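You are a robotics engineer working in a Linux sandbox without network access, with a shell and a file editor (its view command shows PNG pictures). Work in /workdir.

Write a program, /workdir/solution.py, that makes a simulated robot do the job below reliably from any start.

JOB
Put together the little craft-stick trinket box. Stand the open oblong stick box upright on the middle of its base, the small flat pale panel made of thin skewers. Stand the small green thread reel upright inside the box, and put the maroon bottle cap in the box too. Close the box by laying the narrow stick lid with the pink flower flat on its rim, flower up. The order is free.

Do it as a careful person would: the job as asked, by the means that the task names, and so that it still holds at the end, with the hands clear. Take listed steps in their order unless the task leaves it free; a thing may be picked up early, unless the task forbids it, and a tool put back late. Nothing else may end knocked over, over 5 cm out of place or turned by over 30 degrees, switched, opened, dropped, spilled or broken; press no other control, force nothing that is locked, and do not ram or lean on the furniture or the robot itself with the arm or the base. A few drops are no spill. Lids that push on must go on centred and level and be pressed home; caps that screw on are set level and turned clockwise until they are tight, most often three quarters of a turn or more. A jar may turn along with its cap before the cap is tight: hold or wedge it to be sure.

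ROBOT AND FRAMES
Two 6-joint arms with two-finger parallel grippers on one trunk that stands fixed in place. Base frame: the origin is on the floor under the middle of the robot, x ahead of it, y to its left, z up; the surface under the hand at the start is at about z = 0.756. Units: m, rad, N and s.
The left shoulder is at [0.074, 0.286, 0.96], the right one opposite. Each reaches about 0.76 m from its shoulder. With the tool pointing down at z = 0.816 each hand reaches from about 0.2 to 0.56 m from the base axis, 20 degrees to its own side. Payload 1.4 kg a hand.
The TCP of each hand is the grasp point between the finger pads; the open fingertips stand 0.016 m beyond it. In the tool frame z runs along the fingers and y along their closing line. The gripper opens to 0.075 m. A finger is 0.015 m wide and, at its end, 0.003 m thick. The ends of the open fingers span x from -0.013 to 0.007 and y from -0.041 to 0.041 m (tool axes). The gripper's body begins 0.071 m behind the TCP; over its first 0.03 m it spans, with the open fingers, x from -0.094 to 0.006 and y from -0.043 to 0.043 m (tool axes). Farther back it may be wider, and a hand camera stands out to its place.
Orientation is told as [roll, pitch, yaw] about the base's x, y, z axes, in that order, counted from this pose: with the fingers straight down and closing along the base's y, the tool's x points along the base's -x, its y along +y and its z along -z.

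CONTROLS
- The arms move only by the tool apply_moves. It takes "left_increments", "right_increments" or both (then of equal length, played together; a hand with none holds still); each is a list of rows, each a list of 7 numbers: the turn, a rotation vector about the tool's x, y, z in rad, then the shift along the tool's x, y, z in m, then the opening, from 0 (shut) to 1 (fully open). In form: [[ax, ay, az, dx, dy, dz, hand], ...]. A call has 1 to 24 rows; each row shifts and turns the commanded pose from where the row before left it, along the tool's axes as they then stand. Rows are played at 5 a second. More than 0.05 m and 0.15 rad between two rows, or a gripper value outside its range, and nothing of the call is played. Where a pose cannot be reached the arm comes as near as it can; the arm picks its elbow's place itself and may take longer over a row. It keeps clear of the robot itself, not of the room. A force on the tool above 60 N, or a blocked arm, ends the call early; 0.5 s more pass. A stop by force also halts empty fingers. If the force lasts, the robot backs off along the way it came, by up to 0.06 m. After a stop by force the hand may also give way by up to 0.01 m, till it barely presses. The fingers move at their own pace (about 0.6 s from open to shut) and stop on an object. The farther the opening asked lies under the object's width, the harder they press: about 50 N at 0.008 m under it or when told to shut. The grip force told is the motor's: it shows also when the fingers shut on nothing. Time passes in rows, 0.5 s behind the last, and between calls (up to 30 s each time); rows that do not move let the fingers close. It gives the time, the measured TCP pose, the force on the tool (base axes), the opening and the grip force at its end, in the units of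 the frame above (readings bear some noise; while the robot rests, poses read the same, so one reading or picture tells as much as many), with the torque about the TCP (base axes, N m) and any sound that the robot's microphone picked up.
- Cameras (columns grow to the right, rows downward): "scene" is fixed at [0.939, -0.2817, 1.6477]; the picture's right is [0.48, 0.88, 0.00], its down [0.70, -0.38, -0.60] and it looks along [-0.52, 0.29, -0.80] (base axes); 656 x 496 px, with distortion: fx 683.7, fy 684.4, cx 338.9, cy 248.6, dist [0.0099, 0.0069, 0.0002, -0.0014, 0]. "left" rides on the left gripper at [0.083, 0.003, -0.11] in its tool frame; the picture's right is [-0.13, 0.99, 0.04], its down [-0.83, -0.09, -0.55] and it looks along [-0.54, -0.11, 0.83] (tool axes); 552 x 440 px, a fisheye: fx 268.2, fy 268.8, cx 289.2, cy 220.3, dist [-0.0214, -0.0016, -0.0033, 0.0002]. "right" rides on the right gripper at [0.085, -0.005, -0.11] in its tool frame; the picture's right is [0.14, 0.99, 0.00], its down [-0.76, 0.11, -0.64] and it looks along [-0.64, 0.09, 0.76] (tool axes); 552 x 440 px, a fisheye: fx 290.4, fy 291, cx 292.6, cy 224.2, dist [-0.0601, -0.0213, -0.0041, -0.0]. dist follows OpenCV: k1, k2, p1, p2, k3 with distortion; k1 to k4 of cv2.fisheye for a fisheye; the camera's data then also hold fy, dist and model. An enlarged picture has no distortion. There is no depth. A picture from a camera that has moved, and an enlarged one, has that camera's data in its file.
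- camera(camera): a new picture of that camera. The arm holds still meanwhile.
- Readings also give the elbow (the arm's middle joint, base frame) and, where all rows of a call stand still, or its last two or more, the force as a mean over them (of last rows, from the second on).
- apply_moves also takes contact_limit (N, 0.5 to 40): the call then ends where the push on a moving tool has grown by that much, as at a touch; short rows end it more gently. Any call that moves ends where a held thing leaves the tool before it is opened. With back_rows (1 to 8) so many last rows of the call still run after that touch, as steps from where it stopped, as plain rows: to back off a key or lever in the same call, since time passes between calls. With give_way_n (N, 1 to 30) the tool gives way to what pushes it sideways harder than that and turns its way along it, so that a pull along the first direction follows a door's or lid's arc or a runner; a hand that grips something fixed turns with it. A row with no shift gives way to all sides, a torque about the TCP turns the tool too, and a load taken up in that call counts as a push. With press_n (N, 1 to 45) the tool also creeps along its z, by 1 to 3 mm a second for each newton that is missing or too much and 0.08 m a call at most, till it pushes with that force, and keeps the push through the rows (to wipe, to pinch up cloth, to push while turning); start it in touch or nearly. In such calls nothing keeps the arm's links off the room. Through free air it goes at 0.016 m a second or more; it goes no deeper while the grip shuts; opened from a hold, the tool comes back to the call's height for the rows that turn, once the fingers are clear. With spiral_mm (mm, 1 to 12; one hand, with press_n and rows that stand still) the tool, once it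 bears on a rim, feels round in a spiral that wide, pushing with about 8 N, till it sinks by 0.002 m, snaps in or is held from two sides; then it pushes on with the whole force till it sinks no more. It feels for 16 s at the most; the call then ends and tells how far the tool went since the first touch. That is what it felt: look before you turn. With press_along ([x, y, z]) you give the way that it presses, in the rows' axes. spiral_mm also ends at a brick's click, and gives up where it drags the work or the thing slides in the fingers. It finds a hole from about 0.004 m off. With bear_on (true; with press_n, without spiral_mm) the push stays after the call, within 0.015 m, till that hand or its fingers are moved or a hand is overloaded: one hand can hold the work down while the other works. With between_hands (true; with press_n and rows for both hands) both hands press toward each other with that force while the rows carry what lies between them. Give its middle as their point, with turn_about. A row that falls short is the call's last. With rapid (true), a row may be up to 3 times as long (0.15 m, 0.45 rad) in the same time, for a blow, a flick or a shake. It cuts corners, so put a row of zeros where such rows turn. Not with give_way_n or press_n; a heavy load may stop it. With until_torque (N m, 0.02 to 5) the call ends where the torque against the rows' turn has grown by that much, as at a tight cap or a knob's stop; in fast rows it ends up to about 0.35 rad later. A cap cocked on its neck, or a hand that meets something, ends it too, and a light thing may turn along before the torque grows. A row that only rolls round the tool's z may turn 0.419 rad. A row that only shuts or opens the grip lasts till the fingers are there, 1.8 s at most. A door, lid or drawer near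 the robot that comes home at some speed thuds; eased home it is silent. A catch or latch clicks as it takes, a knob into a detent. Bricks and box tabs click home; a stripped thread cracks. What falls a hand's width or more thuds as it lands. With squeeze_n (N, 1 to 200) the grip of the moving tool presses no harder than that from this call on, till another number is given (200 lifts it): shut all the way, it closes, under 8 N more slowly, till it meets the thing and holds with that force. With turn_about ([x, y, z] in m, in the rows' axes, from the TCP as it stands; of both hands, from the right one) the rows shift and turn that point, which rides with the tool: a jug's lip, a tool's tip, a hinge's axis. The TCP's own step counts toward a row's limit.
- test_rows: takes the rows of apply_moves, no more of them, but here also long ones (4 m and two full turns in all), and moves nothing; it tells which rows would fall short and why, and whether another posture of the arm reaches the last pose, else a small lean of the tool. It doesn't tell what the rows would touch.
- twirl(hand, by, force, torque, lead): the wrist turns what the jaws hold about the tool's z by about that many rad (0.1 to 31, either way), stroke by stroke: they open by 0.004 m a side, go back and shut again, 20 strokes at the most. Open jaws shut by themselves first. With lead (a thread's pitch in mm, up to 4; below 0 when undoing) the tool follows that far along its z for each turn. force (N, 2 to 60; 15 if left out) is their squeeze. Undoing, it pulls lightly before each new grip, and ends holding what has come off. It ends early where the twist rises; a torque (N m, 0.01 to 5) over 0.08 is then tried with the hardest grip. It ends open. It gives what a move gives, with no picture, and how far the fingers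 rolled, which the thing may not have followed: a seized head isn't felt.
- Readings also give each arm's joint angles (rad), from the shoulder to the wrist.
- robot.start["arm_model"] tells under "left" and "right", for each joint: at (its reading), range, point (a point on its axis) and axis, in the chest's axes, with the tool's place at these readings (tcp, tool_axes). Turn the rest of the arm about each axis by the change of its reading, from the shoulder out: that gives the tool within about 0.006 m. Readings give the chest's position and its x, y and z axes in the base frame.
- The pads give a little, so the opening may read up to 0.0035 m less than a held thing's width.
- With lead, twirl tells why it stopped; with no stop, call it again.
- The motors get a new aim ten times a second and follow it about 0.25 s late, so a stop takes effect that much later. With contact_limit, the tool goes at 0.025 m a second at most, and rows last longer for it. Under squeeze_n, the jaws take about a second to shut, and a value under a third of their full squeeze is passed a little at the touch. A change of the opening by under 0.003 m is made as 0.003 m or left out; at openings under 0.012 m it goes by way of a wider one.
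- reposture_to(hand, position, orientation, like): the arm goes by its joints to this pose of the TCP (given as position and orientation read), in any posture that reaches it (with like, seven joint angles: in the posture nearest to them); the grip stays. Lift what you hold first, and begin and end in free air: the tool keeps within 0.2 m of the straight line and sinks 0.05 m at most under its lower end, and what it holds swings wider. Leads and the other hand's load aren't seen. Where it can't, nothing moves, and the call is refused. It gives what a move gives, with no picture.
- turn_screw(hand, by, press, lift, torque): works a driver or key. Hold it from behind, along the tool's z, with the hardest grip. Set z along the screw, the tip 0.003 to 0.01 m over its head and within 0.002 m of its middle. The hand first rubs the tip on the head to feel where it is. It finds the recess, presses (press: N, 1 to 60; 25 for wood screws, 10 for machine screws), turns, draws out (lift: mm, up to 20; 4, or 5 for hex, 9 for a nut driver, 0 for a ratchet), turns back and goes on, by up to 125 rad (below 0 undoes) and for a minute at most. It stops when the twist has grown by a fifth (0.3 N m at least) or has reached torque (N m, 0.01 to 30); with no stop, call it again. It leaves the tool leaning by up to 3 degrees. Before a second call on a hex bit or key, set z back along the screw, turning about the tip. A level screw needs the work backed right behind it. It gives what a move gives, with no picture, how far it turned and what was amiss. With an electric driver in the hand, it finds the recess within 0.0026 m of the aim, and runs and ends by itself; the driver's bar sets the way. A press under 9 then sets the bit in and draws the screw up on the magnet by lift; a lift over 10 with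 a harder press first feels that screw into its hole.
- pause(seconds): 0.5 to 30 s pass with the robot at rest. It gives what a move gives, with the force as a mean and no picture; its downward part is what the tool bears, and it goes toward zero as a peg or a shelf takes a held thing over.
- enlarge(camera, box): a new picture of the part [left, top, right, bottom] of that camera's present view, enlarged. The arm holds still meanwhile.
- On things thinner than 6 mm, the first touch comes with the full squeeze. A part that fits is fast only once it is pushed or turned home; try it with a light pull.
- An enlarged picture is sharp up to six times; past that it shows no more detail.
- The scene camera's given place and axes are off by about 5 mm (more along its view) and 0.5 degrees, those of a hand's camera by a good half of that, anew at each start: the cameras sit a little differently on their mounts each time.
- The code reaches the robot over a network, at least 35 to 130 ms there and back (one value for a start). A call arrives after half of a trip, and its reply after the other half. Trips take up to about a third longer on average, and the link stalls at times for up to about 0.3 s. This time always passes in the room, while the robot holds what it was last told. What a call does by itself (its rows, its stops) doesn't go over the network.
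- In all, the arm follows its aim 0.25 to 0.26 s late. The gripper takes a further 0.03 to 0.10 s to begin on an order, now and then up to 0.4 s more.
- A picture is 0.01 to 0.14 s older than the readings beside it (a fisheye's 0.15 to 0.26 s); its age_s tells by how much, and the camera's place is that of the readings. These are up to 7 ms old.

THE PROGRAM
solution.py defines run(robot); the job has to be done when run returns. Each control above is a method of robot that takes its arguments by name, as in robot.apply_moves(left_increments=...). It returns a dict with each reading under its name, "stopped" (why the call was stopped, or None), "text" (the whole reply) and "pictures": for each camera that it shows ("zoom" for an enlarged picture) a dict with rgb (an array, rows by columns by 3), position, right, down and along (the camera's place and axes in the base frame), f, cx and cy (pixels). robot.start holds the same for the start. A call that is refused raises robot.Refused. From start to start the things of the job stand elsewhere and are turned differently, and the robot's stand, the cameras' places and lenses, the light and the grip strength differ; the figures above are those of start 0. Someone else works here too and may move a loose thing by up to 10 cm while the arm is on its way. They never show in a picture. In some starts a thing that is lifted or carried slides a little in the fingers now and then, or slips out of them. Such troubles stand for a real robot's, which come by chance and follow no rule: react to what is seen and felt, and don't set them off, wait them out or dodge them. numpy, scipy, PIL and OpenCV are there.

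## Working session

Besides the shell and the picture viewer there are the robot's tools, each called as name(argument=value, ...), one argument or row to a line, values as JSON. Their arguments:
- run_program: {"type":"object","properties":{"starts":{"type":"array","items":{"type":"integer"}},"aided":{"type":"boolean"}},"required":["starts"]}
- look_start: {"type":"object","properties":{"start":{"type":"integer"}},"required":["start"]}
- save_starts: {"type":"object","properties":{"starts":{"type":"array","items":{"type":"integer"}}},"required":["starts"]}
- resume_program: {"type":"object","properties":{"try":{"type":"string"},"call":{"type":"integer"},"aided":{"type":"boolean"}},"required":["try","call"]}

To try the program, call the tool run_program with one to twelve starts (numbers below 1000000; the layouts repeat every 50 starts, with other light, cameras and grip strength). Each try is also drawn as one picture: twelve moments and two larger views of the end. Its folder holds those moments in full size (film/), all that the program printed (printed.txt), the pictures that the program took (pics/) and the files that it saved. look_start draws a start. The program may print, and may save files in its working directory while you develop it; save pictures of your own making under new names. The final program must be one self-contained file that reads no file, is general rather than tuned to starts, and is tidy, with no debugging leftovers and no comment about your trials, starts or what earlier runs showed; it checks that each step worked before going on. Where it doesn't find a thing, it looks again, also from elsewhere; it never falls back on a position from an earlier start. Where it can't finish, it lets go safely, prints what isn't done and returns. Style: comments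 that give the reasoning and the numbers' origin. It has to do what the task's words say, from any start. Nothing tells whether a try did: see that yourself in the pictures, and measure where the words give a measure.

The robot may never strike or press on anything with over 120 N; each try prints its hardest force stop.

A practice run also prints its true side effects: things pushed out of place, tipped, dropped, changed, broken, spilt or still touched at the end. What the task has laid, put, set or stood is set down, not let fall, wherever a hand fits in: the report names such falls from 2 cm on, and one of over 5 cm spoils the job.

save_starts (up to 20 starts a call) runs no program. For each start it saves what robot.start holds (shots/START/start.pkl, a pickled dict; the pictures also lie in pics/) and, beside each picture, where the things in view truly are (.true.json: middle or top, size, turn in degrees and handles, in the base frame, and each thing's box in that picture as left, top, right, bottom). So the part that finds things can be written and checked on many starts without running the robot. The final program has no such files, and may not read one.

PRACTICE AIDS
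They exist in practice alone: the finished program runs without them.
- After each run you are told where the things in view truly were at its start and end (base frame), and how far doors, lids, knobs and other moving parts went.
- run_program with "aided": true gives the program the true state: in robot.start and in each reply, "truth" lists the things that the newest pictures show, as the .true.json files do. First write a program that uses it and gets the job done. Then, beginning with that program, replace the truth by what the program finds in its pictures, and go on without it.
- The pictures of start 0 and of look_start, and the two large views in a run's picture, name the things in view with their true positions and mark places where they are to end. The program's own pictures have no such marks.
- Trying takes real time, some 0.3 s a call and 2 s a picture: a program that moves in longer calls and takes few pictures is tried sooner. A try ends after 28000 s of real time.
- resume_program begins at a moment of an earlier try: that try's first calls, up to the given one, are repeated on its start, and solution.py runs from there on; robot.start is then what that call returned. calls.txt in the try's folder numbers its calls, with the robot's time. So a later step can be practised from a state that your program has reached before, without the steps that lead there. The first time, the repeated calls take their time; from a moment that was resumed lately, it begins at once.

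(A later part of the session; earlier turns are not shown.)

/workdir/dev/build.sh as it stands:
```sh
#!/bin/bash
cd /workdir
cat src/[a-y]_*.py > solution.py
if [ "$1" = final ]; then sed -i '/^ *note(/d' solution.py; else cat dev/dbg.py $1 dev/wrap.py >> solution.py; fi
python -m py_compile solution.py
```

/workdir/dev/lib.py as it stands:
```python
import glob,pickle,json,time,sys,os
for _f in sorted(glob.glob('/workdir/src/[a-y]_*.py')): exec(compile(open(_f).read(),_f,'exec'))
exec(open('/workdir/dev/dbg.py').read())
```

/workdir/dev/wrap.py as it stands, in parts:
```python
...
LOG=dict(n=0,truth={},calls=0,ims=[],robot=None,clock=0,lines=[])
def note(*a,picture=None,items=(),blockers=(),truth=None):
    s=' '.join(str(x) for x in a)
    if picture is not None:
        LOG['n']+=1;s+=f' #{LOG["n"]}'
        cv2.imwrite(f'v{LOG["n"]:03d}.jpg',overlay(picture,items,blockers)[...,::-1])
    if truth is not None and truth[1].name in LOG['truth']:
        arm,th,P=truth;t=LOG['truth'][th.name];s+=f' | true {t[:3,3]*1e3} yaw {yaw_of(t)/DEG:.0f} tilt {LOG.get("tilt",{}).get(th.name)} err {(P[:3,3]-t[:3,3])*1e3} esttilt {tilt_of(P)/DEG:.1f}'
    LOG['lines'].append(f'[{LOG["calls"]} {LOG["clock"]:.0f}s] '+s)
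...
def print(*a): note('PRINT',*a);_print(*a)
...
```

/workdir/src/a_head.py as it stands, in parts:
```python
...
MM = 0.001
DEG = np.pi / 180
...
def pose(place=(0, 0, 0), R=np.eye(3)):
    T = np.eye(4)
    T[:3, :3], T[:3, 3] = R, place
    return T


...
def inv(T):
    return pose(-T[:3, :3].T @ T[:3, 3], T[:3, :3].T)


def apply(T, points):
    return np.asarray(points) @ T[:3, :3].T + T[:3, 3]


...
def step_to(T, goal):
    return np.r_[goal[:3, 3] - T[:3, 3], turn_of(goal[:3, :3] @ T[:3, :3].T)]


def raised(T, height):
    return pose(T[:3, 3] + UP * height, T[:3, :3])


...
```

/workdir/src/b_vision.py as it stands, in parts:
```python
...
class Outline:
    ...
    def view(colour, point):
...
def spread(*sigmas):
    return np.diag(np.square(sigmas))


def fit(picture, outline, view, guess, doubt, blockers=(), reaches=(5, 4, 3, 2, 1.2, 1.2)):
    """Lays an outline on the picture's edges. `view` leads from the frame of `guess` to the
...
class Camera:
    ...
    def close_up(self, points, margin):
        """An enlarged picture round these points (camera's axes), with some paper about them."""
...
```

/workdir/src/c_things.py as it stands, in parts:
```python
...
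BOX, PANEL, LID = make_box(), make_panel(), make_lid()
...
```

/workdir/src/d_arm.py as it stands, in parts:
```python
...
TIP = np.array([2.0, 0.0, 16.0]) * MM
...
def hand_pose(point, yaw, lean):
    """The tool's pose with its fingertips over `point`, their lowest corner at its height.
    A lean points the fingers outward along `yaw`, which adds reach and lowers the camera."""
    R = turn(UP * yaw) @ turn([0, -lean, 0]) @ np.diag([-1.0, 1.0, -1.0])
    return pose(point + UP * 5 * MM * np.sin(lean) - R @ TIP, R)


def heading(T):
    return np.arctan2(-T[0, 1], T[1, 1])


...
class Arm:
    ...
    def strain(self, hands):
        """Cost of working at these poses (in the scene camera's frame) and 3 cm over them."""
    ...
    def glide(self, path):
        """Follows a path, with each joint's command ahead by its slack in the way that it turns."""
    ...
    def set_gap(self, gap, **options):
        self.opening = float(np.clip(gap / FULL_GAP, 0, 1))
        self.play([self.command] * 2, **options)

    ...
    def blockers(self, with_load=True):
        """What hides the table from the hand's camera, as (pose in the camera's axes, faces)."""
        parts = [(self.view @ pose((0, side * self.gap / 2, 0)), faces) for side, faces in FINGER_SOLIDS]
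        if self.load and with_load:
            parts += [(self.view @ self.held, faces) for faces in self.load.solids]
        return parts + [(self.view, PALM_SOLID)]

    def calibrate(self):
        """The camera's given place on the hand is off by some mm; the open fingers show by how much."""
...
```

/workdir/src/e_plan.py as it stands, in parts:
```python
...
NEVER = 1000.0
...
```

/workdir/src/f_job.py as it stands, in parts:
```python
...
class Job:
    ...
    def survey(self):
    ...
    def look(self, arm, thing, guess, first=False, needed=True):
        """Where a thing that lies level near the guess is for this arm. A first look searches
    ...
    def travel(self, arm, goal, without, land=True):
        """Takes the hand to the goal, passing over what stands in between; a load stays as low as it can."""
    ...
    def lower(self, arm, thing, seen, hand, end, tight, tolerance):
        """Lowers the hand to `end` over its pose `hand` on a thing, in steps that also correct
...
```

```bash
cd /workdir && grep -v "fit \|search" runs/011_start7/log.txt | cut -c1-190; cat runs/011_start8/printed.txt | cut -c1-600
```

```text
[8 7s] fill plan: stay 18.8 move [np.float64(12.8), np.float64(14.7), np.float64(15.3), np.float64(15.2), np.float64(16.8), np.float64(16.7), np.float64(14.7), np.float64(15.3), np.float64(1
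[8 7s] MOVE box to [42. -6.] right lean 0 gap 0.075 cost 12.8 [ 2.  0. 44.]
[10 18s] calibrate right [-0.7  4.2  0.8] 1.0 #6
[12 18s] look box | true [ 496.9 -203.5  751. ] yaw -58 tilt 0 err [-1.4  3.8  1.6] esttilt 0.0
[13 21s]   miss [ -4.2  -2.3 -50.5   0.4  -0.2  -1.8] press 0.4 lead [ 2.7 13.5 -1.2 -2.8  4.7  1.7]
[15 22s] look box | true [ 496.9 -203.5  751. ] yaw -58 tilt 0 err [1.2 1.9 2.6] esttilt 0.0
[15 22s]   miss [  2.1  -1.9 -29.3   0.2  -0.2  -0.6] press 1.7 lead [ -2.9 -14.1  13.   -9.2  -5.    6.8]
[17 23s] look box | true [ 496.9 -203.5  751. ] yaw -58 tilt 0 err [0.8 2.1 1.7] esttilt 0.0
[17 23s]   miss [  1.    0.6 -25.6   0.3  -0.   -0.1] press 0.0 lead [-2.7 12.5  1.4 -4.3 -6.1  2.8]
[19 24s] look box | true [ 496.9 -203.5  751. ] yaw -58 tilt 0 err [0.7 2.3 1.8] esttilt 0.0
[19 24s]   miss [ -0.5   0.4 -20.8   0.3   0.   -0.1] press 0.9 lead [ 3.2 12.7  6.2 -9.5 -5.3  2.6]
[21 25s] look box | true [ 496.9 -203.5  751. ] yaw -58 tilt 0 err [0.2 3.8 1.3] esttilt 0.0
[21 25s]   miss [ -2.7   0.2 -17.1   0.2   0.3  -0.1] press 3.8 lead [  1.4   9.9  18.8 -14.8  -4.4   1.7]
[23 26s] look box | true [ 496.9 -203.5  751. ] yaw -58 tilt 0 err [-1.5  3.3  0.2] esttilt 0.0
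[23 26s]   miss [ -1.    0.3 -14.4   0.3   0.1  -0.1] press 0.4 lead [ 2.4 -7.1  4.6  0.3 -6.3  2.4]
[25 28s] look box | true [ 496.9 -203.5  751. ] yaw -58 tilt 0 err [0.2 3.8 1.5] esttilt 0.0
[25 28s]   miss [ 2.4  0.6 -8.   0.3  0.  -0.1] press -0.0 lead [ 2.5 11.8  0.5 -1.3 -6.3  1.5]
[27 29s] look box | true [ 496.9 -203.5  751. ] yaw -58 tilt 0 err [0.  3.9 1.4] esttilt 0.0
[27 29s]   miss [ 1.4  0.6 -2.4  0.4 -0.4 -0.1] press 0.1 lead [  2.6  10.9   0.3 -10.7  -6.2   1.6]
[29 30s] look box | true [ 496.9 -203.5  751. ] yaw -58 tilt 0 err [0.4 4.5 1.4] esttilt 0.0
[29 30s]   miss [-1.2  0.3 -0.3  0.3  0.2 -0. ] press 1.5 lead [  1.4   7.2   9.  -13.1  -6.1   1.4]
[29 30s]   at grip [-1.2  0.3 -0.3  0.3  0.2 -0. ]
[31 32s]   gap 66.4 expected 64.6
[33 34s] hold box 66.4 | true [ 497.9 -201.5  764. ] yaw -58 tilt 0 err [-0.5  3.9  2.6] esttilt 0.5
[35 37s] hold box 66.4 | true [415.9 -65.5 763. ] yaw -58 tilt 1 err [-0.5  5.3  3.7] esttilt 0.3
[35 37s]   miss [  0.   -0.9 -14.1   0.2   0.2   0.1] press -0.5 lead [  0.2 -13.7   2.5   0.1  -0.1  -0.9]
[36 38s]   miss [-0.7 -0.  -8.8  0.3  0.1  0.3] press 1.2 lead [-1.7  5.9  8.4 -6.6 -0.1 -1.3]
[37 39s]   miss [-1.9  0.1 -3.6  0.1  0.3  0.1] press 2.3 lead [-0.2  5.4 13.  -7.1  0.1 -2.9]
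[38 40s]   miss [-0.4 -1.  -0.8  0.1  0.4 -0.1] press 1.6 lead [ 0.7  7.5 10.  -0.7  0.1 -2.8]
[39 41s]   miss [-1.8  0.5 -0.5  0.2  0.2 -0. ] press 0.5 lead [ 0.5 10.1  5.5 -7.7  0.1 -0.2]
[40 42s]   miss [-1.6 -0.8 -0.5  0.1  0.3 -0.1] press 2.6 lead [  0.5  12.4  14.8 -15.9   0.1  -1.1]
[41 42s]   miss [-1.4 -1.  -0.3  0.1  0.3 -0.1] press 5.4 lead [ -0.1  14.5  23.4 -23.3   0.1  -1.7]
[41 42s]   at seat [-1.4 -1.  -0.3  0.1  0.3 -0.1] | true [417.9 -65.5 751. ] yaw -58 tilt 0 err [-1.   5.5  1.9] esttilt 0.4
[53 53s] fill plan: stay 9.2 move [np.float64(12.4), np.float64(14.7), np.float64(15.2), np.float64(15.2), np.float64(16.8), np.float64(16.7), np.float64(13.4), np.float64(13.9), np.float64(
[53 53s] MOVE cap to box left lean 20 gap 0.016 cost 2.8 [ -3.6 -16.5  23.4]
[55 63s] calibrate left [-3.2 -5.   3.3] 0.6875 #24
[57 63s] look cap | true [547. 324. 751.] yaw -65 tilt 0 err [ 5.4 -5.7  3.8] esttilt 0.0
[58 69s]   miss [ -1.9  -8.2 -66.9   0.    0.2   0.5] press -0.7 lead [-2.3  8.8 -6.4  8.9  3.4 -0.8]
[60 70s] look cap | true [547. 324. 751.] yaw -65 tilt 0 err [ 5.3 -6.1  3. ] esttilt 0.0
[60 70s]   miss [ -2.2  -0.7 -52.2   0.4   0.6   0.3] press 2.4 lead [ -5.6  15.5   6.5  -2.6 -12.5  -5.7]
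[62 72s] look cap | true [547. 324. 751.] yaw -65 tilt 0 err [ 4.5 -6.2  3. ] esttilt 0.0
[62 72s]   miss [ -0.2  -0.  -31.4  -0.4  -0.1   0.1] press 1.8 lead [-3.6 16.4  2.5 -1.5 -5.9 -1.7]
[64 73s] look cap | true [547. 324. 751.] yaw -65 tilt 0 err [ 4.1 -6.1  2.7] esttilt 0.0
[64 73s]   miss [ -1.3   1.2 -15.2   0.2  -0.    0.2] press 2.5 lead [ 3.4 15.2  8.4 -6.2  0.3 -0.8]
[66 74s] look cap | true [547. 324. 751.] yaw -65 tilt 0 err [ 3.9 -3.8  2.2] esttilt 0.0
[66 74s]   miss [ 0.2  1.  -9.1  0.1 -0.1 -0.1] press 2.0 lead [ 1.1 14.2  8.  -7.   1.  -1.6]
[68 76s] look cap | true [547. 324. 751.] yaw -65 tilt 0 err [ 3.5 -3.9  1.3] esttilt 0.0
[68 76s]   miss [-0.4  0.7 -3.9  0.2 -0.2 -0.2] press 2.5 lead [  2.1  11.1  14.3 -14.2  -0.3   0.3]
[70 77s] look cap | true [549. 324. 751.] yaw -64 tilt 0 err [ 3.5 -4.3  2. ] esttilt 0.0
[70 77s]   miss [-0.7 -1.  -2.2  0.2  0.4 -0.2] press 4.8 lead [  0.8  10.5  23.  -15.3  -1.3  -2.2]
[70 77s]   at grip [-0.7 -1.  -2.2  0.2  0.4 -0.2]
[72 79s]   gap 3.5999999999999996 expected 2.5
[74 81s] hold cap 3.2 | true [549. 318. 765.] yaw -56 tilt 2 err [ 4.9 -3.1  2.4] esttilt 1.7
[76 85s] hold cap 3.2 | true [471.  30. 773.] yaw -39 tilt 2 err [  1.6 -10.6   3. ] esttilt 1.1
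[78 85s] look box | true [417.9 -65.5 751. ] yaw -58 tilt 0 err [-0.9 -5.3  0.7] esttilt 0.0
[80 89s] hold cap 3.2 | true [408. -44. 803.] yaw -35 tilt 2 err [  0.7 -10.8   4.4] esttilt 0.9
[80 89s]   miss [ -1.2   0.1 -46.9   0.7   0.5  -0.2] press 0.7 lead [-6.5 13.9  2.1  2.8 -8.2 -4.5]
[82 90s] look box | true [417.9 -65.5 751. ] yaw -58 tilt 0 err [ 0.  -8.7  2.7] esttilt 0.0
[82 90s]   miss [  1.1  -3.6 -40.   -0.1  -0.5   0.1] press 0.0 lead [-5.9 11.3 -1.7  2.9 -6.4 -4.1]
[84 92s] look box | true [417.9 -65.5 751. ] yaw -58 tilt 0 err [-0.3 -9.   2.5] esttilt 0.0
[84 92s]   miss [ -0.2  -0.2 -41.    0.2  -0.2   0.2] press -0.0 lead [ -7.2  11.4   0.4   0.  -11.3  -2.2]
[86 93s] look box | true [417.9 -65.5 751. ] yaw -58 tilt 0 err [ 0.  -9.1  2.5] esttilt 0.0
[86 93s]   miss [ -0.9   2.1 -37.4   0.2   0.4   0.3] press 1.9 lead [-4.8 10.9 10.2 -1.  -7.8 -8.1]
[88 94s] look box | true [417.9 -65.5 751. ] yaw -58 tilt 0 err [ 0.8 -8.   3. ] esttilt 0.0
[88 94s]   miss [  0.6  -0.1 -33.9  -0.3   0.2   0.2] press 0.2 lead [ 1.6 -9.4  3.8  3.7 -4.1 -3.8]
[90 95s] look box | true [417.9 -65.5 751. ] yaw -58 tilt 0 err [ 1.4 -7.5  2.5] esttilt 0.0
[90 95s]   miss [ -1.    2.5 -32.1   0.4   0.4   0. ] press 2.5 lead [ 1.8 10.3 12.3 -2.6  3.5 -0.9]
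[92 96s] look box | true [417.9 -65.5 751. ] yaw -58 tilt 0 err [ 1.6 -7.1  3.2] esttilt 0.0
[92 96s]   miss [  0.8   0.  -32.   -0.1   0.    0.1] press 1.7 lead [ 2.5 -3.7  9.6 -0.1  4.2 -2.7]
[94 97s] look box | true [417.9 -65.5 751. ] yaw -58 tilt 0 err [ 1.7 -7.5  2.4] esttilt 0.0
[94 97s]   miss [  1.   -0.4 -27.9  -0.    0.1   0.1] press 0.5 lead [ 3.9 13.3  3.4  0.6  4.8  0. ]
[96 98s] look box | true [417.9 -65.5 751. ] yaw -58 tilt 0 err [ 1.5 -7.4  2.2] esttilt 0.0
[96 98s]   miss [ -0.4   1.2 -23.6   0.2   0.2  -0. ] press 2.0 lead [ 3.9 15.5  4.9 -1.   3.6  0.9]
[98 100s] look box | true [417.9 -65.5 751. ] yaw -58 tilt 0 err [ 1.5 -7.5  2.2] esttilt 0.0
[98 100s]   miss [  0.5   0.2 -18.3   0.   -0.    0. ] press 2.7 lead [ 4.8 16.2  6.5 -3.7  3.3  0.4]
[100 101s] look box | true [417.9 -65.5 751. ] yaw -58 tilt 0 err [ 1.4 -7.5  1.8] esttilt 0.0
[100 101s]   miss [  0.6   0.1 -11.   -0.2  -0.2   0.1] press 1.9 lead [ 5.2 10.6 10.7 -7.2  4.2  1.3]
[102 102s] look box | true [417.9 -65.5 751. ] yaw -58 tilt 0 err [ 1.6 -7.6  2. ] esttilt 0.0
[102 102s]   miss [-0.3 -0.1 -5.7 -0.2 -0.2 -0.1] press 5.4 lead [  3.4   5.4  24.6 -20.1   3.9   2.2]
[102 102s]   at seat [-0.3 -0.1 -5.7 -0.2 -0.2 -0.1] | true [408. -47. 764.] yaw -35 tilt 2 err [ 1.9 -9.5  3.8] esttilt 0.2
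[117 117s] fill plan: stay 6.5 move [np.float64(9.7), np.float64(11.9), np.float64(12.4), np.float64(12.4), np.float64(13.9), np.float64(13.9), np.float64(10.7), np.float64(11.2), np.float64
[117 117s] MOVE reel to box left lean 20 gap 0.048 cost 3.7 [-3.6  0.  29.4]
[119 127s] calibrate left [-2.9 -5.1  2.8] 0.7916666666666666 #53
[121 127s] look reel | true [552. 200. 751.] yaw -28 tilt 0 err [ 0.7 -2.7  2.9] esttilt 0.0
[122 130s]   miss [ -0.8   6.2 -55.3   0.1   0.3  -0.5] press 0.2 lead [-1.3  9.6 -1.2  5.9 -1.7 -0. ]
[124 132s] look reel | true [552. 200. 751.] yaw -28 tilt 0 err [ 0.8 -0.7  2.3] esttilt 0.0
[124 132s]   miss [ -1.2   3.7 -40.3  -0.    0.2  -0.5] press 2.7 lead [  6.4  12.7  13.7 -12.6   9.5  11.4]
[126 133s] look reel | true [552. 200. 751.] yaw -28 tilt 0 err [ 0.3 -0.8  1.5] esttilt 0.0
[126 133s]   miss [ -1.2  -0.8 -20.8   0.    0.2  -0.3] press 2.4 lead [ 5.4 16.7  4.3 -1.4 11.4 12.3]
[128 134s] look reel | true [552. 200. 751.] yaw -28 tilt 0 err [ 0.3 -2.1  2.5] esttilt 0.0
[128 134s]   miss [  0.4   0.1 -14.4   0.3  -0.2   0.1] press 2.1 lead [-1.7 16.9  1.3  1.7  3.6  7.7]
[130 136s] look reel | true [552. 200. 751.] yaw -28 tilt 0 err [-0.1 -3.4  2.2] esttilt 0.0
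[130 136s]   miss [-0.2 -1.1 -6.8 -0.2 -0.1  0.1] press 1.0 lead [-0.1 14.4 -1.8  3.9 -0.5  5.5]
[132 137s] look reel | true [552. 200. 751.] yaw -28 tilt 0 err [-0.1 -3.5  2.2] esttilt 0.0
[132 137s]   miss [-0.9 -1.  -4.4 -0.1 -0.1  0.1] press 1.2 lead [-2.8 12.3  8.  -5.6 -2.4  5. ]
[134 138s] look reel | true [552. 200. 751.] yaw -28 tilt 0 err [-0.2 -3.5  2. ] esttilt 0.0
[134 138s]   miss [-1.  -0.4 -2.3 -0.   0.1  0.2] press 1.9 lead [-3.7 12.9  9.7 -5.3 -1.9  4.2]
[136 139s] look reel | true [552. 200. 751.] yaw -28 tilt 0 err [-0.2 -3.5  2.2] esttilt 0.0
[136 139s]   miss [ 0.3  0.2  0.2 -0.  -0.1  0.2] press 1.9 lead [-3.2 13.7  8.1 -4.5 -2.   4.9]
[136 139s]   at grip [ 0.3  0.2  0.2 -0.  -0.1  0.2]
[138 142s]   gap 31.6 expected 32.0
[140 143s] hold reel 31.6 | true [551. 200. 766.] yaw -28 tilt 0 err [ 0.  -3.5  3.2] esttilt 0.5
[142 146s] hold reel 31.6 | true [494.  12. 770.] yaw -65 tilt 1 err [-1.4 -5.8  4.5] esttilt 0.5
[144 146s] look box | true [417.9 -65.5 751. ] yaw -58 tilt 0 err [-3.6 -1.3  4.5] esttilt 0.0
[146 150s] hold reel 31.6 | true [427. -77. 806.] yaw -87 tilt 1 err [-2.8 -7.9  5.8] esttilt 0.2
[146 150s]   miss [  0.4   0.9 -47.4   0.1  -0.1  -0. ] press 1.4 lead [-2.5 15.2  1.6 -0.3  5.6  8. ]
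[148 152s] look box | true [417.9 -65.5 751. ] yaw -58 tilt 0 err [-2.2 -4.3  5.7] esttilt 0.0
[148 152s]   miss [  0.2  -2.6 -43.3  -0.1   0.1   0.2] press 2.2 lead [ 1.4 13.9  8.3 -3.3  4.6  1.8]
[150 153s] look box | true [417.9 -65.5 751. ] yaw -58 tilt 0 err [-2.4 -5.2  5.8] esttilt 0.0
[150 153s]   miss [ -0.6  -0.5 -41.7  -0.2   0.    0.1] press 1.0 lead [-2.4  7.   7.3 -7.9  4.8 -3.8]
[152 154s] look box | true [417.9 -65.5 751. ] yaw -58 tilt 0 err [-3.3 -5.   5.6] esttilt 0.0
[152 154s]   miss [ -1.9   1.1 -39.    0.1   0.3   0.1] press 3.4 lead [ -3.2   8.6  16.3 -13.7   2.8  -4.4]
[154 155s] look box | true [417.9 -65.5 751. ] yaw -58 tilt 0 err [-3.8 -4.3  5.3] esttilt 0.0
[154 155s]   miss [  0.9  -0.4 -34.5  -0.4  -0.1   0.1] press -0.2 lead [ -2.7 -13.8   4.8  -3.7   3.4  -2. ]
[156 156s] look box | true [417.9 -65.5 751. ] yaw -58 tilt 0 err [-3.  -5.4  5.6] esttilt 0.0
[156 156s]   miss [  2.3  -1.6 -26.8  -0.3  -0.1   0.1] press -0.3 lead [-2.7  9.5 -3.9 -0.4  1.7 -1.7]
[158 157s] look box | true [417.9 -65.5 751. ] yaw -58 tilt 0 err [-2.1 -6.1  6.3] esttilt 0.0
[158 157s]   miss [  0.1   0.8 -28.6   0.1   0.3   0.1] press 0.0 lead [-2.4 11.9  1.9 -2.   2.5 -2.3]
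[160 158s] look box | true [417.9 -65.5 751. ] yaw -58 tilt 0 err [-2.2 -3.8  4.7] esttilt 0.0
[160 158s]   miss [ -1.5   2.4 -26.7   0.1   0.3   0.1] press 2.0 lead [-0.2 15.3  5.1 -3.6  0.2 -3.2]
[162 159s] look box | true [417.9 -65.5 751. ] yaw -58 tilt 0 err [-1.5 -3.7  6.1] esttilt 0.0
[162 159s]   miss [  0.1   0.9 -24.3  -0.1   0.1  -0.1] press 2.1 lead [  2.6 -11.5  10.4  -3.7   0.5  -0.7]
[164 160s] look box | true [417.9 -65.5 751. ] yaw -58 tilt 0 err [-1.3 -3.5  5.1] esttilt 0.0
[164 160s]   miss [  1.   -0.  -19.1  -0.1   0.   -0. ] press 1.0 lead [ 3.6  9.2  6.7 -3.4  1.6  0.8]
[166 162s] look box | true [417.9 -65.5 751. ] yaw -58 tilt 0 err [-1.1 -3.   5.1] esttilt 0.0
[166 162s]   miss [ -0.7   1.8 -17.6   0.3   0.4  -0.2] press 3.8 lead [ 4.2 15.4 12.  -7.3  1.9  1.7]
[168 163s] look box | true [417.9 -65.5 751. ] yaw -58 tilt 0 err [-1.5 -3.1  5.2] esttilt 0.0
[168 163s]   miss [ -0.6   1.1 -17.4   0.2   0.3  -0.2] press 2.2 lead [ 4.9 16.9 -4.1  7.3  0.7  1.7]
[170 164s] look box | true [417.9 -65.5 751. ] yaw -58 tilt 0 err [-2.4 -2.3  3.2] esttilt 0.0
[170 164s]   miss [  0.2  -0.3 -10.8  -0.3  -0.2  -0.2] press -0.0 lead [ 4.5 12.6  0.9 -4.1  1.   1. ]
[172 165s] look box | true [417.9 -65.5 751. ] yaw -58 tilt 0 err [-2.7 -2.1  2.8] esttilt 0.0
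[172 165s]   miss [-0.9  0.8 -5.1  0.2  0.2 -0.4] press 0.8 lead [ 4.7 14.2 -3.4  3.7  0.6  2.1]
[174 166s] look box | true [417.9 -65.5 751. ] yaw -58 tilt 0 err [-1.4 -3.1  5. ] esttilt 0.0
[174 166s]   miss [ 0.6 -0.4 -2.2  0.1  0.2 -0.3] press 2.9 lead [ 4.8 17.8  3.5  2.7  1.1  2.1]
[176 167s] look box | true [418.9 -66.5 751. ] yaw -58 tilt 0 err [-1.2 -3.4  4.4] esttilt 0.0
[176 167s]   miss [ 0.7 -0.4 -2.2  0.1  0.2 -0.3] press 4.4 lead [ 4.7 21.1  0.8  1.2  0.6  2.2]
[178 168s] look box | true [420.9 -67.5 751. ] yaw -58 tilt 0 err [-1.5 -4.   4.6] esttilt 0.0
[178 168s]   miss [ 0.4 -0.  -2.2  0.3  0.4 -0.2] press 6.1 lead [ 4.6 24.3  3.4  0.5  0.5  2.5]
[178 168s]   at seat [ 0.4 -0.  -2.2  0.3  0.4 -0.2] | true [430. -83. 762.] yaw -86 tilt 0 err [-0.4 -5.6  4.8] esttilt 0.5
[193 189s] PRINT the box is not to be seen
[198 189s] PRINT the box is not to be seen
[203 189s] PRINT the box is not to be seen
[208 189s] PRINT the box is not to be seen
[213 189s] PRINT the box is not to be seen
the box has been moved
the left arm stopped: stopped in row 6 (left hand): the held thing left the tool; the commanded pose is now the measured one
```

View /workdir/runs/011_start8/film.png

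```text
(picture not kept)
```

save_starts(
  starts=[50,51,52,53,54,55,56,57,58,59,60,61,62,63,64,65,66,67,68,69],
)

```text
shots/50: start.pkl, pics/000_scene.true.json, pics/000_right.true.json, pics/000_left.true.json
shots/51: start.pkl, pics/000_scene.true.json, pics/000_right.true.json, pics/000_left.true.json
shots/52: start.pkl, pics/000_scene.true.json, pics/000_right.true.json, pics/000_left.true.json
shots/53: start.pkl, pics/000_scene.true.json, pics/000_right.true.json, pics/000_left.true.json
shots/54: start.pkl, pics/000_scene.true.json, pics/000_right.true.json, pics/000_left.true.json
shots/55: start.pkl, pics/000_scene.true.json, pics/000_right.true.json, pics/000_left.true.json
shots/56: start.pkl, pics/000_scene.true.json, pics/000_right.true.json, pics/000_left.true.json
shots/57: start.pkl, pics/000_scene.true.json, pics/000_right.true.json, pics/000_left.true.json
shots/58: start.pkl, pics/000_scene.true.json, pics/000_right.true.json, pics/000_left.true.json
shots/59: start.pkl, pics/000_scene.true.json, pics/000_right.true.json, pics/000_left.true.json
shots/60: start.pkl, pics/000_scene.true.json, pics/000_right.true.json, pics/000_left.true.json
shots/61: start.pkl, pics/000_scene.true.json, pics/000_right.true.json, pics/000_left.true.json
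shots/62: start.pkl, pics/000_scene.true.json, pics/000_right.true.json, pics/000_left.true.json
shots/63: start.pkl, pics/000_scene.true.json, pics/000_right.true.json, pics/000_left.true.json
shots/64: start.pkl, pics/000_scene.true.json, pics/000_right.true.json, pics/000_left.true.json
shots/65: start.pkl, pics/000_scene.true.json, pics/000_right.true.json, pics/000_left.true.json
shots/66: start.pkl, pics/000_scene.true.json, pics/000_right.true.json, pics/000_left.true.json
shots/67: start.pkl, pics/000_scene.true.json, pics/000_right.true.json, pics/000_left.true.json
shots/68: start.pkl, pics/000_scene.true.json, pics/000_right.true.json, pics/000_left.true.json
shots/69: start.pkl, pics/000_scene.true.json, pics/000_right.true.json, pics/000_left.true.json
```

```bash
cd /workdir && cat dev/exp6.py; python - <<'E'
import json,glob
print(json.load(open('shots/8/pics/000_scene.true.json'))['things'][:3])
E
```

```text
def run(robot):
    out=[]
    for side,p,R in (('right',[0.48,-0.22,0.88],tool_R(0.3,0.35)),('left',[0.42,0.2,0.88],tool_R(0.7,0.2))):
        a=Arm(robot,side);a.go(p,R);q0,ok=a.kin.ik(np.array(p),R,a.q)
        seq=[0]+list(range(2,30,2))+list(range(30,-30,-2))+list(range(-30,20,5))+list(range(20,-21,-5))
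        for d in seq:
            q=q0+d*1e-3;pp,RR,_,_=a.kin.fk(q);a.go(pp,RR)
            qm=a.q.copy()
            for _ in range(3):
                p1,R1,J,_=a.kin.fk(qm);qm=qm+np.linalg.solve(J,np.r_[a.p-p1,logR(a.R@R1.T)])
            out.append((side,d,(a.q-q0)*1e3,(qm-q0)*1e3))
        a.go([0.25,np.sign(p[1])*0.45,0.98],tool_R(0))
    pickle.dump(out,open('log.pkl','wb'))
[{'name': 'stick box', 'centre': [0.492, -0.031, 0.78], 'size': [0.098, 0.071, 0.045], 'yaw': 8.0, 'tilt': 0, 'foot_top_z': [0.758, 0.803], 'box': [286, 317, 372, 397]}, {'name': 'middle of the skewer panel, across the skewers', 'top': [0.5, 0.082, 0.765], 'size': [0.12, 0.036], 'yaw': -81.0}, {'name': 'green thread reel', 'centre': [0.515, 0.272, 0.768], 'size': [0.032, 0.032, 0.02], 'yaw': 75.0, 'tilt': 0, 'foot_top_z': [0.758, 0.778], 'box': [460, 246, 482, 269]}]
```

```bash
cd /workdir && python - <<'E'
import json,glob
from collections import Counter
c=Counter()
for s in list(range(30))+list(range(50,70)):
    L=json.load(open(f'shots/{s}/pics/000_scene.true.json'))['things']
    d={t['name']:t for t in L if 'centre' in t}
    for n in ('stick box','green thread reel','maroon bottle cap','flower lid','skewer panel'):
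        c[n,d[n]['tilt'] if n in d else None]+=1
    if s in (0,50,9,59,3,53): print(s,[(n[:6],d[n]['centre'][:2],d[n]['yaw']) for n in ('stick box','green thread reel','maroon bottle cap','flower lid','skewer panel')])
print(c)
E
QUIET=1 python dev/t8.py 0 1 2 3 4 5 6 7 8 9 10 11 12 13 14 15 16 17 18 19 20 21 22 23 24 25 26 27 28 29
```

```text
0 [('stick ', [0.518, -0.142], -9.0), ('green ', [0.405, 0.151], 107.0), ('maroon', [0.538, 0.262], -120.0), ('flower', [0.381, -0.241], 95.0), ('skewer', [0.555, -0.019], -154.0)]
3 [('stick ', [0.598, -0.145], -128.0), ('green ', [0.493, 0.164], 42.0), ('maroon', [0.399, 0.294], -178.0), ('flower', [0.482, -0.222], 77.0), ('skewer', [0.489, -0.009], -13.0)]
9 [('stick ', [0.572, -0.24], 108.0), ('green ', [0.618, 0.102], -42.0), ('maroon', [0.424, 0.109], -67.0), ('flower', [0.378, -0.23], 148.0), ('skewer', [0.577, -0.046], -167.0)]
50 [('stick ', [0.518, -0.142], -9.0), ('green ', [0.405, 0.151], 107.0), ('maroon', [0.538, 0.262], -120.0), ('flower', [0.381, -0.241], 95.0), ('skewer', [0.555, -0.019], -154.0)]
53 [('stick ', [0.598, -0.145], -128.0), ('green ', [0.493, 0.164], 42.0), ('maroon', [0.399, 0.294], -178.0), ('flower', [0.482, -0.222], 77.0), ('skewer', [0.489, -0.009], -13.0)]
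59 [('stick ', [0.572, -0.239], 108.0), ('green ', [0.618, 0.102], -41.0), ('maroon', [0.424, 0.109], -67.0), ('flower', [0.378, -0.229], 148.0), ('skewer', [0.577, -0.046], -167.0)]
Counter({('stick box', 0): 50, ('green thread reel', 0): 50, ('maroon bottle cap', 0): 50, ('flower lid', 0): 50, ('skewer panel', 0): 50})
 0 | box>spot R20o 0.0+0.0 | cap>box L30 0.0+0.0 | reel>box L20 0.0+0.4 | box>panel R30 0.0+0.1 | lid>box R0 0.0+1000.0 IMPOSSIBLE 8
 1 | box>spot R30 0.0+0.0 | cap>box L30 0.0+0.0 | reel>box L20 0.0+0.4 | box>panel L30 0.0+0.0 | lid>box R30 2.5+0.8 6
 2 | box>spot R10o 0.0+0.0 | cap>box L20 0.0+0.0 | reel>box L20 0.4+0.6 | box>panel L30o 0.0+0.3 | lid>box L30 0.1+1.7 7
 3 | box>panel R30o 0.3+0.0 | cap>box L20 0.0+0.2 | reel>box L30 0.0+3.8 | lid>box R20 0.0+0.7 5
 4 | box>panel R30o 0.0+0.0 | cap>box L30 0.0+0.0 | reel>box L20 0.0+1.9 | lid>box R30 1000.0+0.1 IMPOSSIBLE 4
 5 | box>panel R20 0.0+0.0 | cap>box L30 0.0+0.0 | reel>box R40 0.4+2.8 | lid>box R0 0.0+0.8 5
 6 | box>spot R30o 0.0+0.0 | cap>box L20 0.0+0.0 | reel>box L30 0.0+1.6 | box>panel R30 0.0+0.4 | lid>box R40 0.0+3.7 7
 7 | box>spot R0o 0.0+0.0 | cap>box L20 0.0+0.1 | reel>box L20 0.0+1.1 | box>panel R30o 0.0+0.0 | lid>box R30 0.0+0.0 5
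 8 | box>panel L30o 0.0+0.0 | cap>box L10 0.0+0.0 | reel>box L20 0.0+1.0 | lid>box L10 0.0+0.0 2
 9 | box>spot R20 0.0+0.0 | cap>box L20 0.0+0.0 | reel>box L30 0.6+1.7 | box>panel R30 0.0+0.0 | lid>box R0 0.0+1000.0 IMPOSSIBLE 8
10 | cap>box R40 2.3+0.0 | reel>box R20 0.8+0.4 | box>panel R20o 0.0+0.1 | lid>box R20 0.0+0.5 3
11 | box>panel R40 0.0+0.0 | cap>box L20 0.0+0.0 | reel>box L20 0.0+1.1 | lid>box L30 0.0+0.5 2
12 | box>panel L30 0.0+0.0 | cap>box L20 0.0+0.0 | reel>box L20 0.0+1.0 | lid>box L10 0.0+0.0 2
13 | cap>box R40 0.2+0.0 | reel>box R30 0.0+1.6 | box>panel R20o 0.0+0.0 | lid>box R20 0.0+0.5 3
14 | cap>box R30 0.2+0.0 | reel>box R30 2.0+2.3 | box>panel R20o 0.0+0.0 | lid>box R10 0.0+0.3 3
15 | box>spot R30o 0.4+0.0 | cap>box L20 0.0+0.0 | reel>box L20 0.0+0.4 | box>panel L40o 0.0+0.0 | lid>box R40 0.0+3.8 6
16 | box>spot R10o 0.0+0.0 | cap>box L40 0.0+0.0 | reel>box R30 0.1+1.6 | box>panel R30o 0.0+0.0 | lid>box R30 0.3+0.5 6
17 | box>panel R20 0.0+0.0 | cap>box L10 0.0+0.0 | reel>box L20 0.0+0.4 | lid>box R0 0.0+0.3 2
18 | box>spot R10o 0.0+0.0 | cap>box L20 0.0+0.0 | reel>box L20 0.0+0.4 | box>panel L40o 0.0+0.0 | lid>box L40 0.0+0.5 6
19 | box>panel R50o 0.0+0.0 | cap>box L20 0.0+0.0 | reel>box L10 0.0+1.1 | lid>box L0 0.1+1.0 2
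20 | cap>box R40 1.8+0.0 | reel>box R20 0.0+0.4 | box>panel R40o 0.0+0.1 | lid>box R40 0.0+0.6 3
21 | box>panel R20 0.2+0.0 | cap>box L40 0.0+0.0 | reel>box R30 0.2+2.3 | lid>box R20 0.8+0.5 6
22 | cap>box R20 0.1+0.0 | reel>box R30 0.0+1.6 | box>panel R0o 0.0+0.0 | lid>box R0 0.2+0.0 4
23 | cap>spot L40 0.0+0.0 | cap>box R30 0.0+0.0 | reel>spot L40 0.0+0.1 | reel>box R20 0.0+0.4 | box>panel R30 0.0+0.0 | lid>box R40 0.0+0.5 6
24 | box>panel R20 0.5+0.0 | cap>box R40 0.2+0.0 | reel>box R30 0.0+2.4 | lid>box R0 0.7+2.9 6
25 | box>spot R20o 0.0+0.0 | cap>box R30 0.0+0.0 | reel>box L20 0.0+0.6 | box>panel R30 0.0+0.1 | lid>box R30 2.5+2.0 10
26 | box>spot R20o 0.0+0.0 | cap>box L20 0.0+0.0 | reel>box L20 0.0+0.4 | box>panel L20 0.0+0.0 | lid>box R40 0.0+0.5 6
27 | cap>box R40 0.0+0.0 | reel>box R30 0.0+2.3 | box>panel R20o 0.2+0.0 | lid>box R0 0.5+0.0 4
28 | box>spot R40o 0.0+0.1 | cap>box L30 0.0+0.0 | reel>box L20 0.0+0.4 | box>panel L20 0.0+0.0 | lid>box L40 0.1+0.6 5
29 | cap>box R40 0.7+0.0 | reel>box R20 0.0+0.4 | box>panel R0o 0.0+0.0 | lid>box R0 0.5+0.8 3
```

View /workdir/dev/a.png

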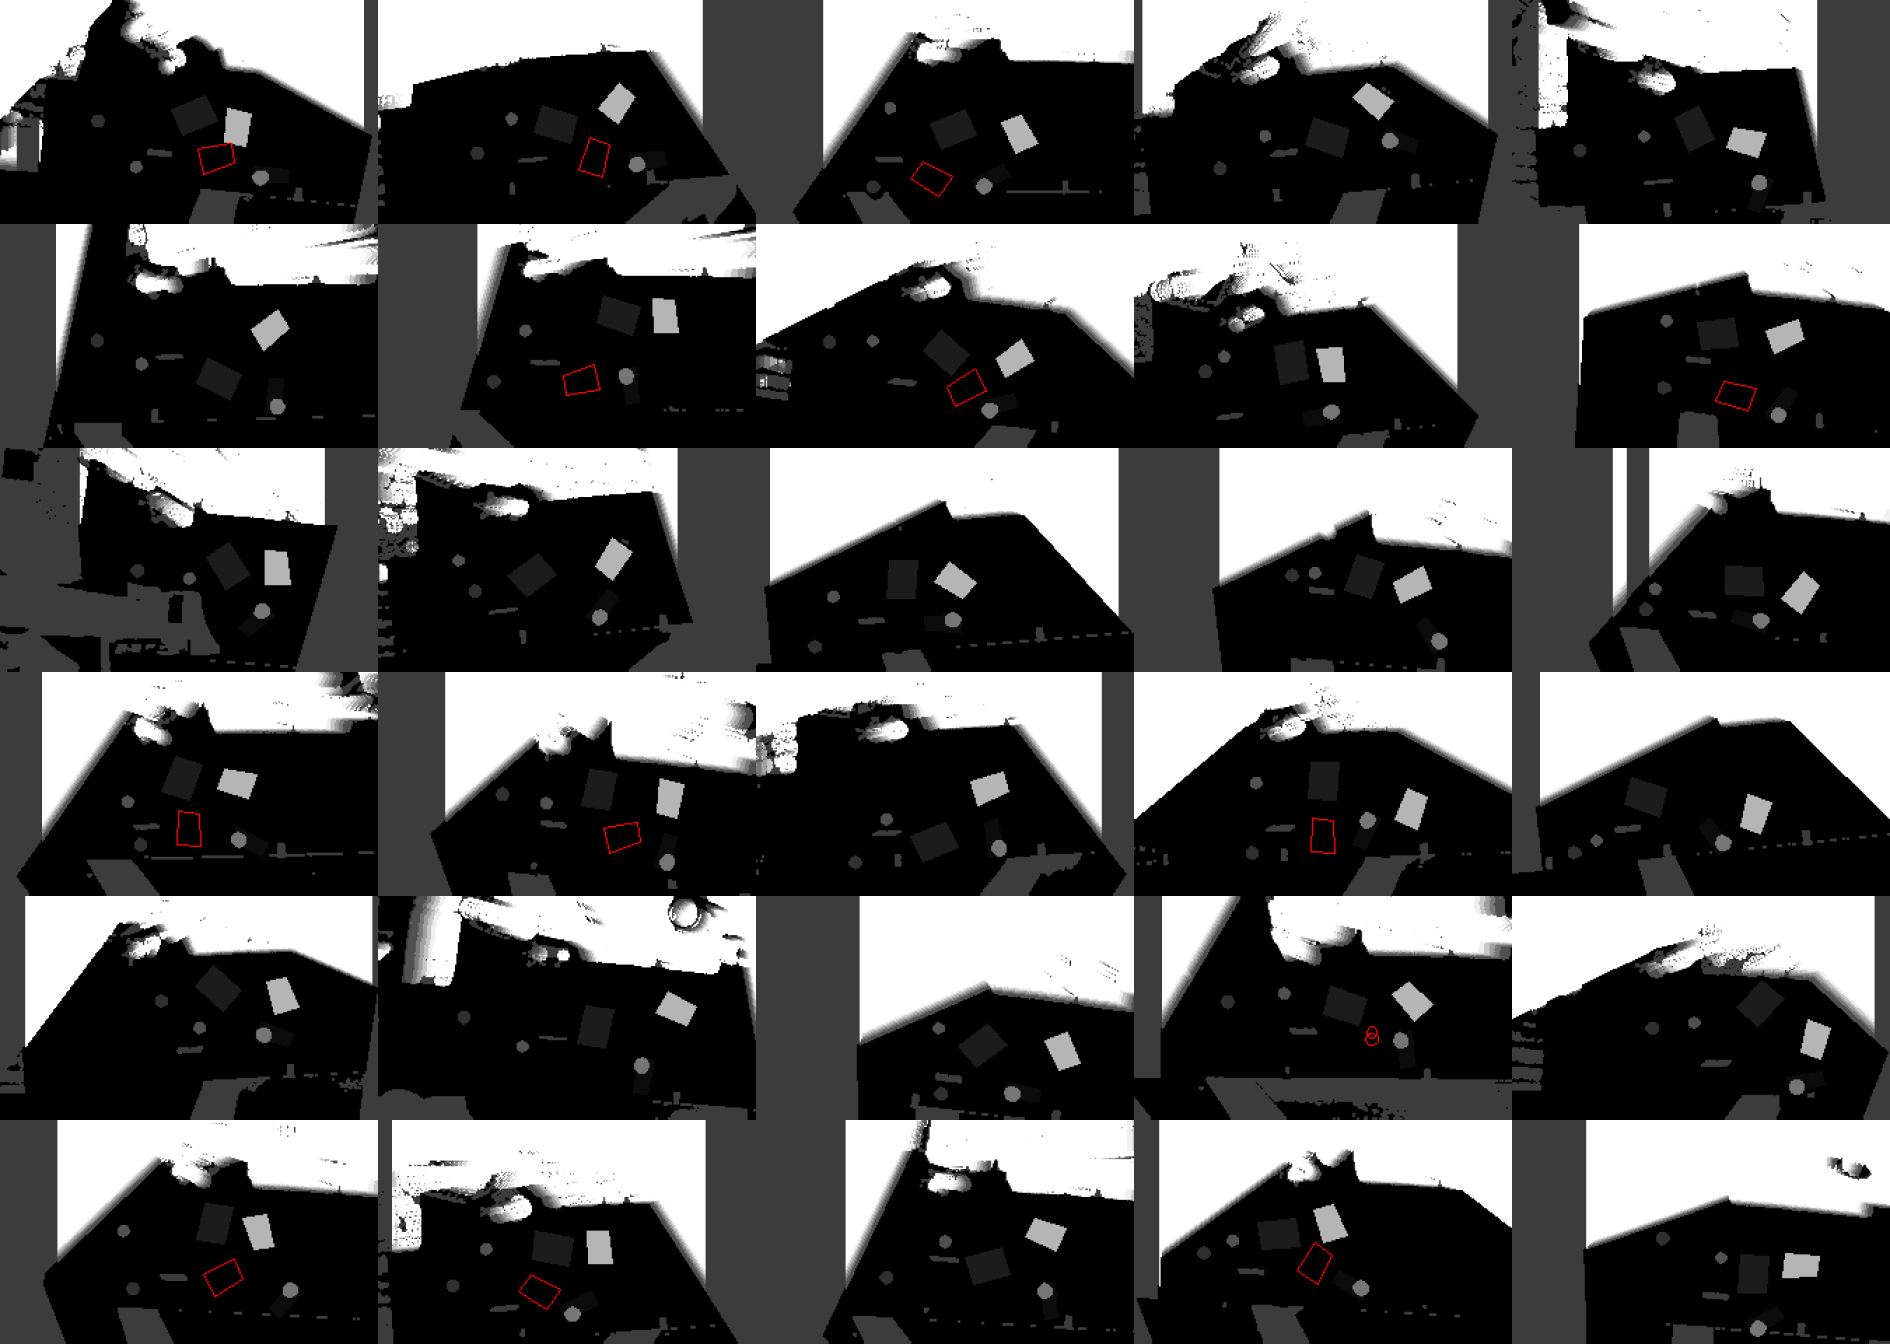

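```bash
cd /workdir && python - <<'E'
import json,glob,numpy as np
for s in range(30):
    L=json.load(open(f'shots/{s}/pics/000_scene.true.json'))['things']
    d={t['name']:t for t in L if 'centre' in t}
    o=f'{s:2d}'
    for n in ('stick box','skewer panel','flower lid','green thread reel','maroon bottle cap','clamping peg'):
        if n not in d: continue
        c=np.array(d[n]['centre'][:2]);sh=np.array([0.074,0.286*np.sign(c[1])]);r=c-sh
        yaw=d[n]['yaw']+{'skewer panel':86.5,'flower lid':-6}.get(n,0)
        rel=(yaw-np.degrees(np.arctan2(r[1],r[0]))+90)%180-90
        o+=f' | {c[0]*100:.0f},{c[1]*100:+3.0f} r{np.linalg.norm(r)*100:.0f}'+(f' a{rel:+3.0f}' if n in('stick box','skewer panel','flower lid') else '')
    print(o)
E
```

```text
 0 | 52,-14 r47 a-27 | 56, -2 r55 a+83 | 38,-24 r31 a+81 | 40,+15 r36 | 54,+26 r46 | 44, +8 r43
 1 | 59,-15 r54 a-52 | 53, +3 r53 a-78 | 43,-23 r36 a+85 | 55,+16 r49 | 45,+26 r38 | 43, +9 r41
 2 | 51,-21 r44 a+15 | 52, -2 r52 a+82 | 38,-13 r35 a-88 | 58,+16 r52 | 35,+20 r29 | 44,+16 r38
 3 | 60,-14 r54 a+37 | 49, -1 r50 a+40 | 48,-22 r41 a+62 | 49,+16 r44 | 40,+29 r33 | 45,+10 r42
 4 | 49,-13 r44 a+53 | 52, +2 r52 a+55 | 34,-17 r29 a-42 | 50,+16 r44 | 46,+35 r39 | 37,+11 r34
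 5 | 59,-24 r52 a-64 | 45, -9 r42 a+34 | 40,-25 r33 a-12 | 49,+13 r44 | 56,+26 r49 | 51, +5 r49
 6 | 62,-29 r54 a +0 | 62,-15 r56 a+58 | 42,-19 r36 a -9 | 58,+12 r53 | 44,+20 r37 | 49, +6 r47
 7 | 50,-20 r43 a-72 | 51, -1 r52 a+13 | 37,-16 r32 a+83 | 55,+20 r49 | 55,+32 r47 | 43,+10 r40
 8 | 49, -3 r49 a-23 | 50, +8 r47 a+31 | 34, -1 r39 a+52 | 52,+27 r44 | 48,+33 r40 | 35,+25 r27
 9 | 57,-24 r50 a-77 | 58, -5 r56 a+74 | 38,-23 r31 a-48 | 62,+10 r57 | 42,+11 r39 | 50, +0 r51
10 | 54,-26 r47 a +1 | 55,-12 r50 a+11 | 39,-20 r33 a-59 | 51, -1 r52 | 53,+14 r48 | 47, +0 r48
11 | 57,-12 r53 a-52 | 52,+11 r48 a-34 | 44,-10 r41 a-63 | 57,+31 r49 | 48,+26 r41 | 42,+17 r37
12 | 52, -2 r52 a+18 | 53,+13 r48 a+11 | 40, +2 r42 a-50 | 48,+33 r41 | 34,+38 r28 | 41,+22 r34
13 | 49,-26 r42 a-70 | 52,-12 r47 a-39 | 35,-31 r27 a+40 | 53, +2 r52 | 52, +9 r49 | 48, +0 r49
14 | 47,-31 r40 a-38 | 51,-14 r46 a+69 | 39,-16 r34 a+55 | 48,+12 r44 | 42,+15 r38 | 41, -2 r43
15 | 55,-16 r49 a+57 | 56, +0 r57 a +6 | 38,-19 r32 a+49 | 50,+16 r44 | 37,+12 r34 | 42,+11 r39
16 | 53,-30 r46 a-12 | 56,-10 r51 a-34 | 38,-30 r30 a -5 | 51, +5 r50 | 54,+18 r48 | 45, +3 r46
17 | 57,-14 r52 a-88 | 42, +1 r44 a-30 | 43,-15 r38 a -7 | 49,+15 r44 | 37,+24 r30 | 45,+14 r40
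18 | 50,-25 r43 a-25 | 58, +0 r58 a+27 | 44,-13 r40 a-48 | 57,+19 r51 | 38,+20 r31 | 45,+11 r41
19 | 47,-15 r42 a-40 | 52,+16 r47 a+87 | 41, -4 r42 a -2 | 40,+30 r33 | 37,+36 r30 | 43,+21 r37
20 | 60,-27 r53 a+16 | 63, -8 r59 a+26 | 49,-25 r42 a+70 | 51, -3 r50 | 59, +8 r56 | 45, -1 r47
21 | 55,-32 r48 a+69 | 50, -9 r47 a-38 | 37,-23 r30 a-18 | 45,+12 r41 | 53,+29 r45 | 47, +2 r47
22 | 45,-33 r37 a+27 | 46,-11 r42 a-79 | 33,-22 r26 a+63 | 51, +2 r51 | 32, +1 r37 | 37, -2 r40
23 | 58,-26 r51 a+39 | 56, -6 r54 a+46 | 44,-24 r37 a +1 | 60,+12 r56 | 58,+27 r51 | 50, +6 r48
24 | 48,-32 r40 a-11 | 58,-17 r52 a-59 | 36,-30 r28 a-68 | 53, +2 r53 | 51,+14 r46 | 41, -6 r41
25 | 58,-20 r51 a +2 | 60, -7 r57 a-38 | 39,-28 r31 a-38 | 58,+18 r52 | 42,+16 r37 | 45, +4 r45
26 | 52,-10 r48 a-23 | 52, +3 r51 a-74 | 36, -4 r37 a+80 | 52,+22 r45 | 41,+32 r34 | 35,+16 r31
27 | 57,-28 r50 a+61 | 48,-11 r44 a+79 | 38,-29 r31 a +7 | 55, +1 r55 | 45,+17 r39 | 50, +1 r50
28 | 59, -1 r58 a-14 | 56,+13 r51 a-67 | 41, -7 r40 a+28 | 54,+26 r47 | 50,+35 r43 | 45,+21 r38
29 | 46,-30 r39 a+88 | 44,-16 r39 a-26 | 31,-20 r25 a-82 | 49, -7 r47 | 54,+10 r50 | 38, -6 r38
```

```bash
cd /workdir && cat > dev/exp7.py <<'E'
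def run(robot):
    job=Job(robot);job.survey();arm=job.arms[1];arm.calibrate()
    out=lambda *a: print(*a)
    # finger room
    place=job.places[BOX]
    best=min(((arm.strain((place@hand_pose(np.array([20,0,21])*MM,y,20*DEG))[None])[0],y) for y in (0,np.pi)))[1]
    for lean in (20,0):
        hp=lambda z: hand_pose(np.array([20,0,z])*MM,best,lean*DEG)
        job.travel(arm,pose(arm.bias)@place@hp(85),());arm.calibrate()
        seen=job.look(arm,BOX,pose(arm.bias)@place,first=True);arm.bias=seen[:3,3]-place[:3,3];arm.set_gap(28*MM,squeeze_n=15)
        for z in (40,32,26,20):
            seen,h=job.lower(arm,BOX,seen,hp(z),0,0.0,2*MM)
            arm.set_gap(50*MM);g=arm.gap;seen=job.look(arm,BOX,seen);m=inv(seen)@arm.tool
            out('room yaw',round(best/DEG),'lean',lean,'gap',round(g/MM,1),'tip',apply(m,TIP)/MM,'head',round(heading(m)/DEG,1))
            arm.set_gap(28*MM)
        job.travel(arm,seen@hp(85),(BOX,))
    place=job.places[LID]
    for y in (0,45,90,135):
        opts=[hand_pose(np.array([30.4,9.6,13])*MM,(y+e)*DEG,10*DEG) for e in (0,180)]
        hand=min(opts,key=lambda h: arm.strain((place@h)[None])[0])
        if arm.strain((place@hand)[None])[0]>=NEVER: out('skip',y);continue
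        arm.opening=1.0;job.travel(arm,raised(pose(arm.bias)@place@hand,55*MM),())
        seen=job.look(arm,LID,pose(arm.bias)@place,first=True);arm.set_gap(70*MM,squeeze_n=8)
        seen,h=job.lower(arm,LID,seen,hand,0,20*MM,2*MM);held=inv(arm.tool)@seen;t0=LOG['truth']['lid'].copy()
        arm.set_gap(0);arm.set_gap(0);start=arm.tool
        try:
            arm.glide([raised(start,u*MM) for u in (3,9,18)]);pic=arm.camera.close_up(apply(arm.view@held,LID.corners),0.02)
            p,_,sh=fit(pic,LID.outline,arm.view,held,spread(6*MM,6*MM,6*MM,10*DEG,10*DEG,10*DEG),arm.blockers())
            note('flower',picture=pic,items=[(LID.outline,arm.view@p)])
            out('flower',y,'h',round(h/MM,1),'gap',round(arm.gap/MM,1),'moved',(LOG['truth']['lid']-t0)[:3,3]/MM,'tilt',LOG['tilt']['lid'],'fit',step_to(held,p)/np.repeat([MM,DEG],3),round(sh,2))
            arm.glide([raised(start,u*MM) for u in (9,3,0)])
        except Trouble as t: out('flower',y,t)
        arm.set_gap(70*MM);arm.glide([raised(start,u*MM) for u in (10,30,55)])
E
dev/build.sh dev/exp7.py
```

```text
(no output)
```

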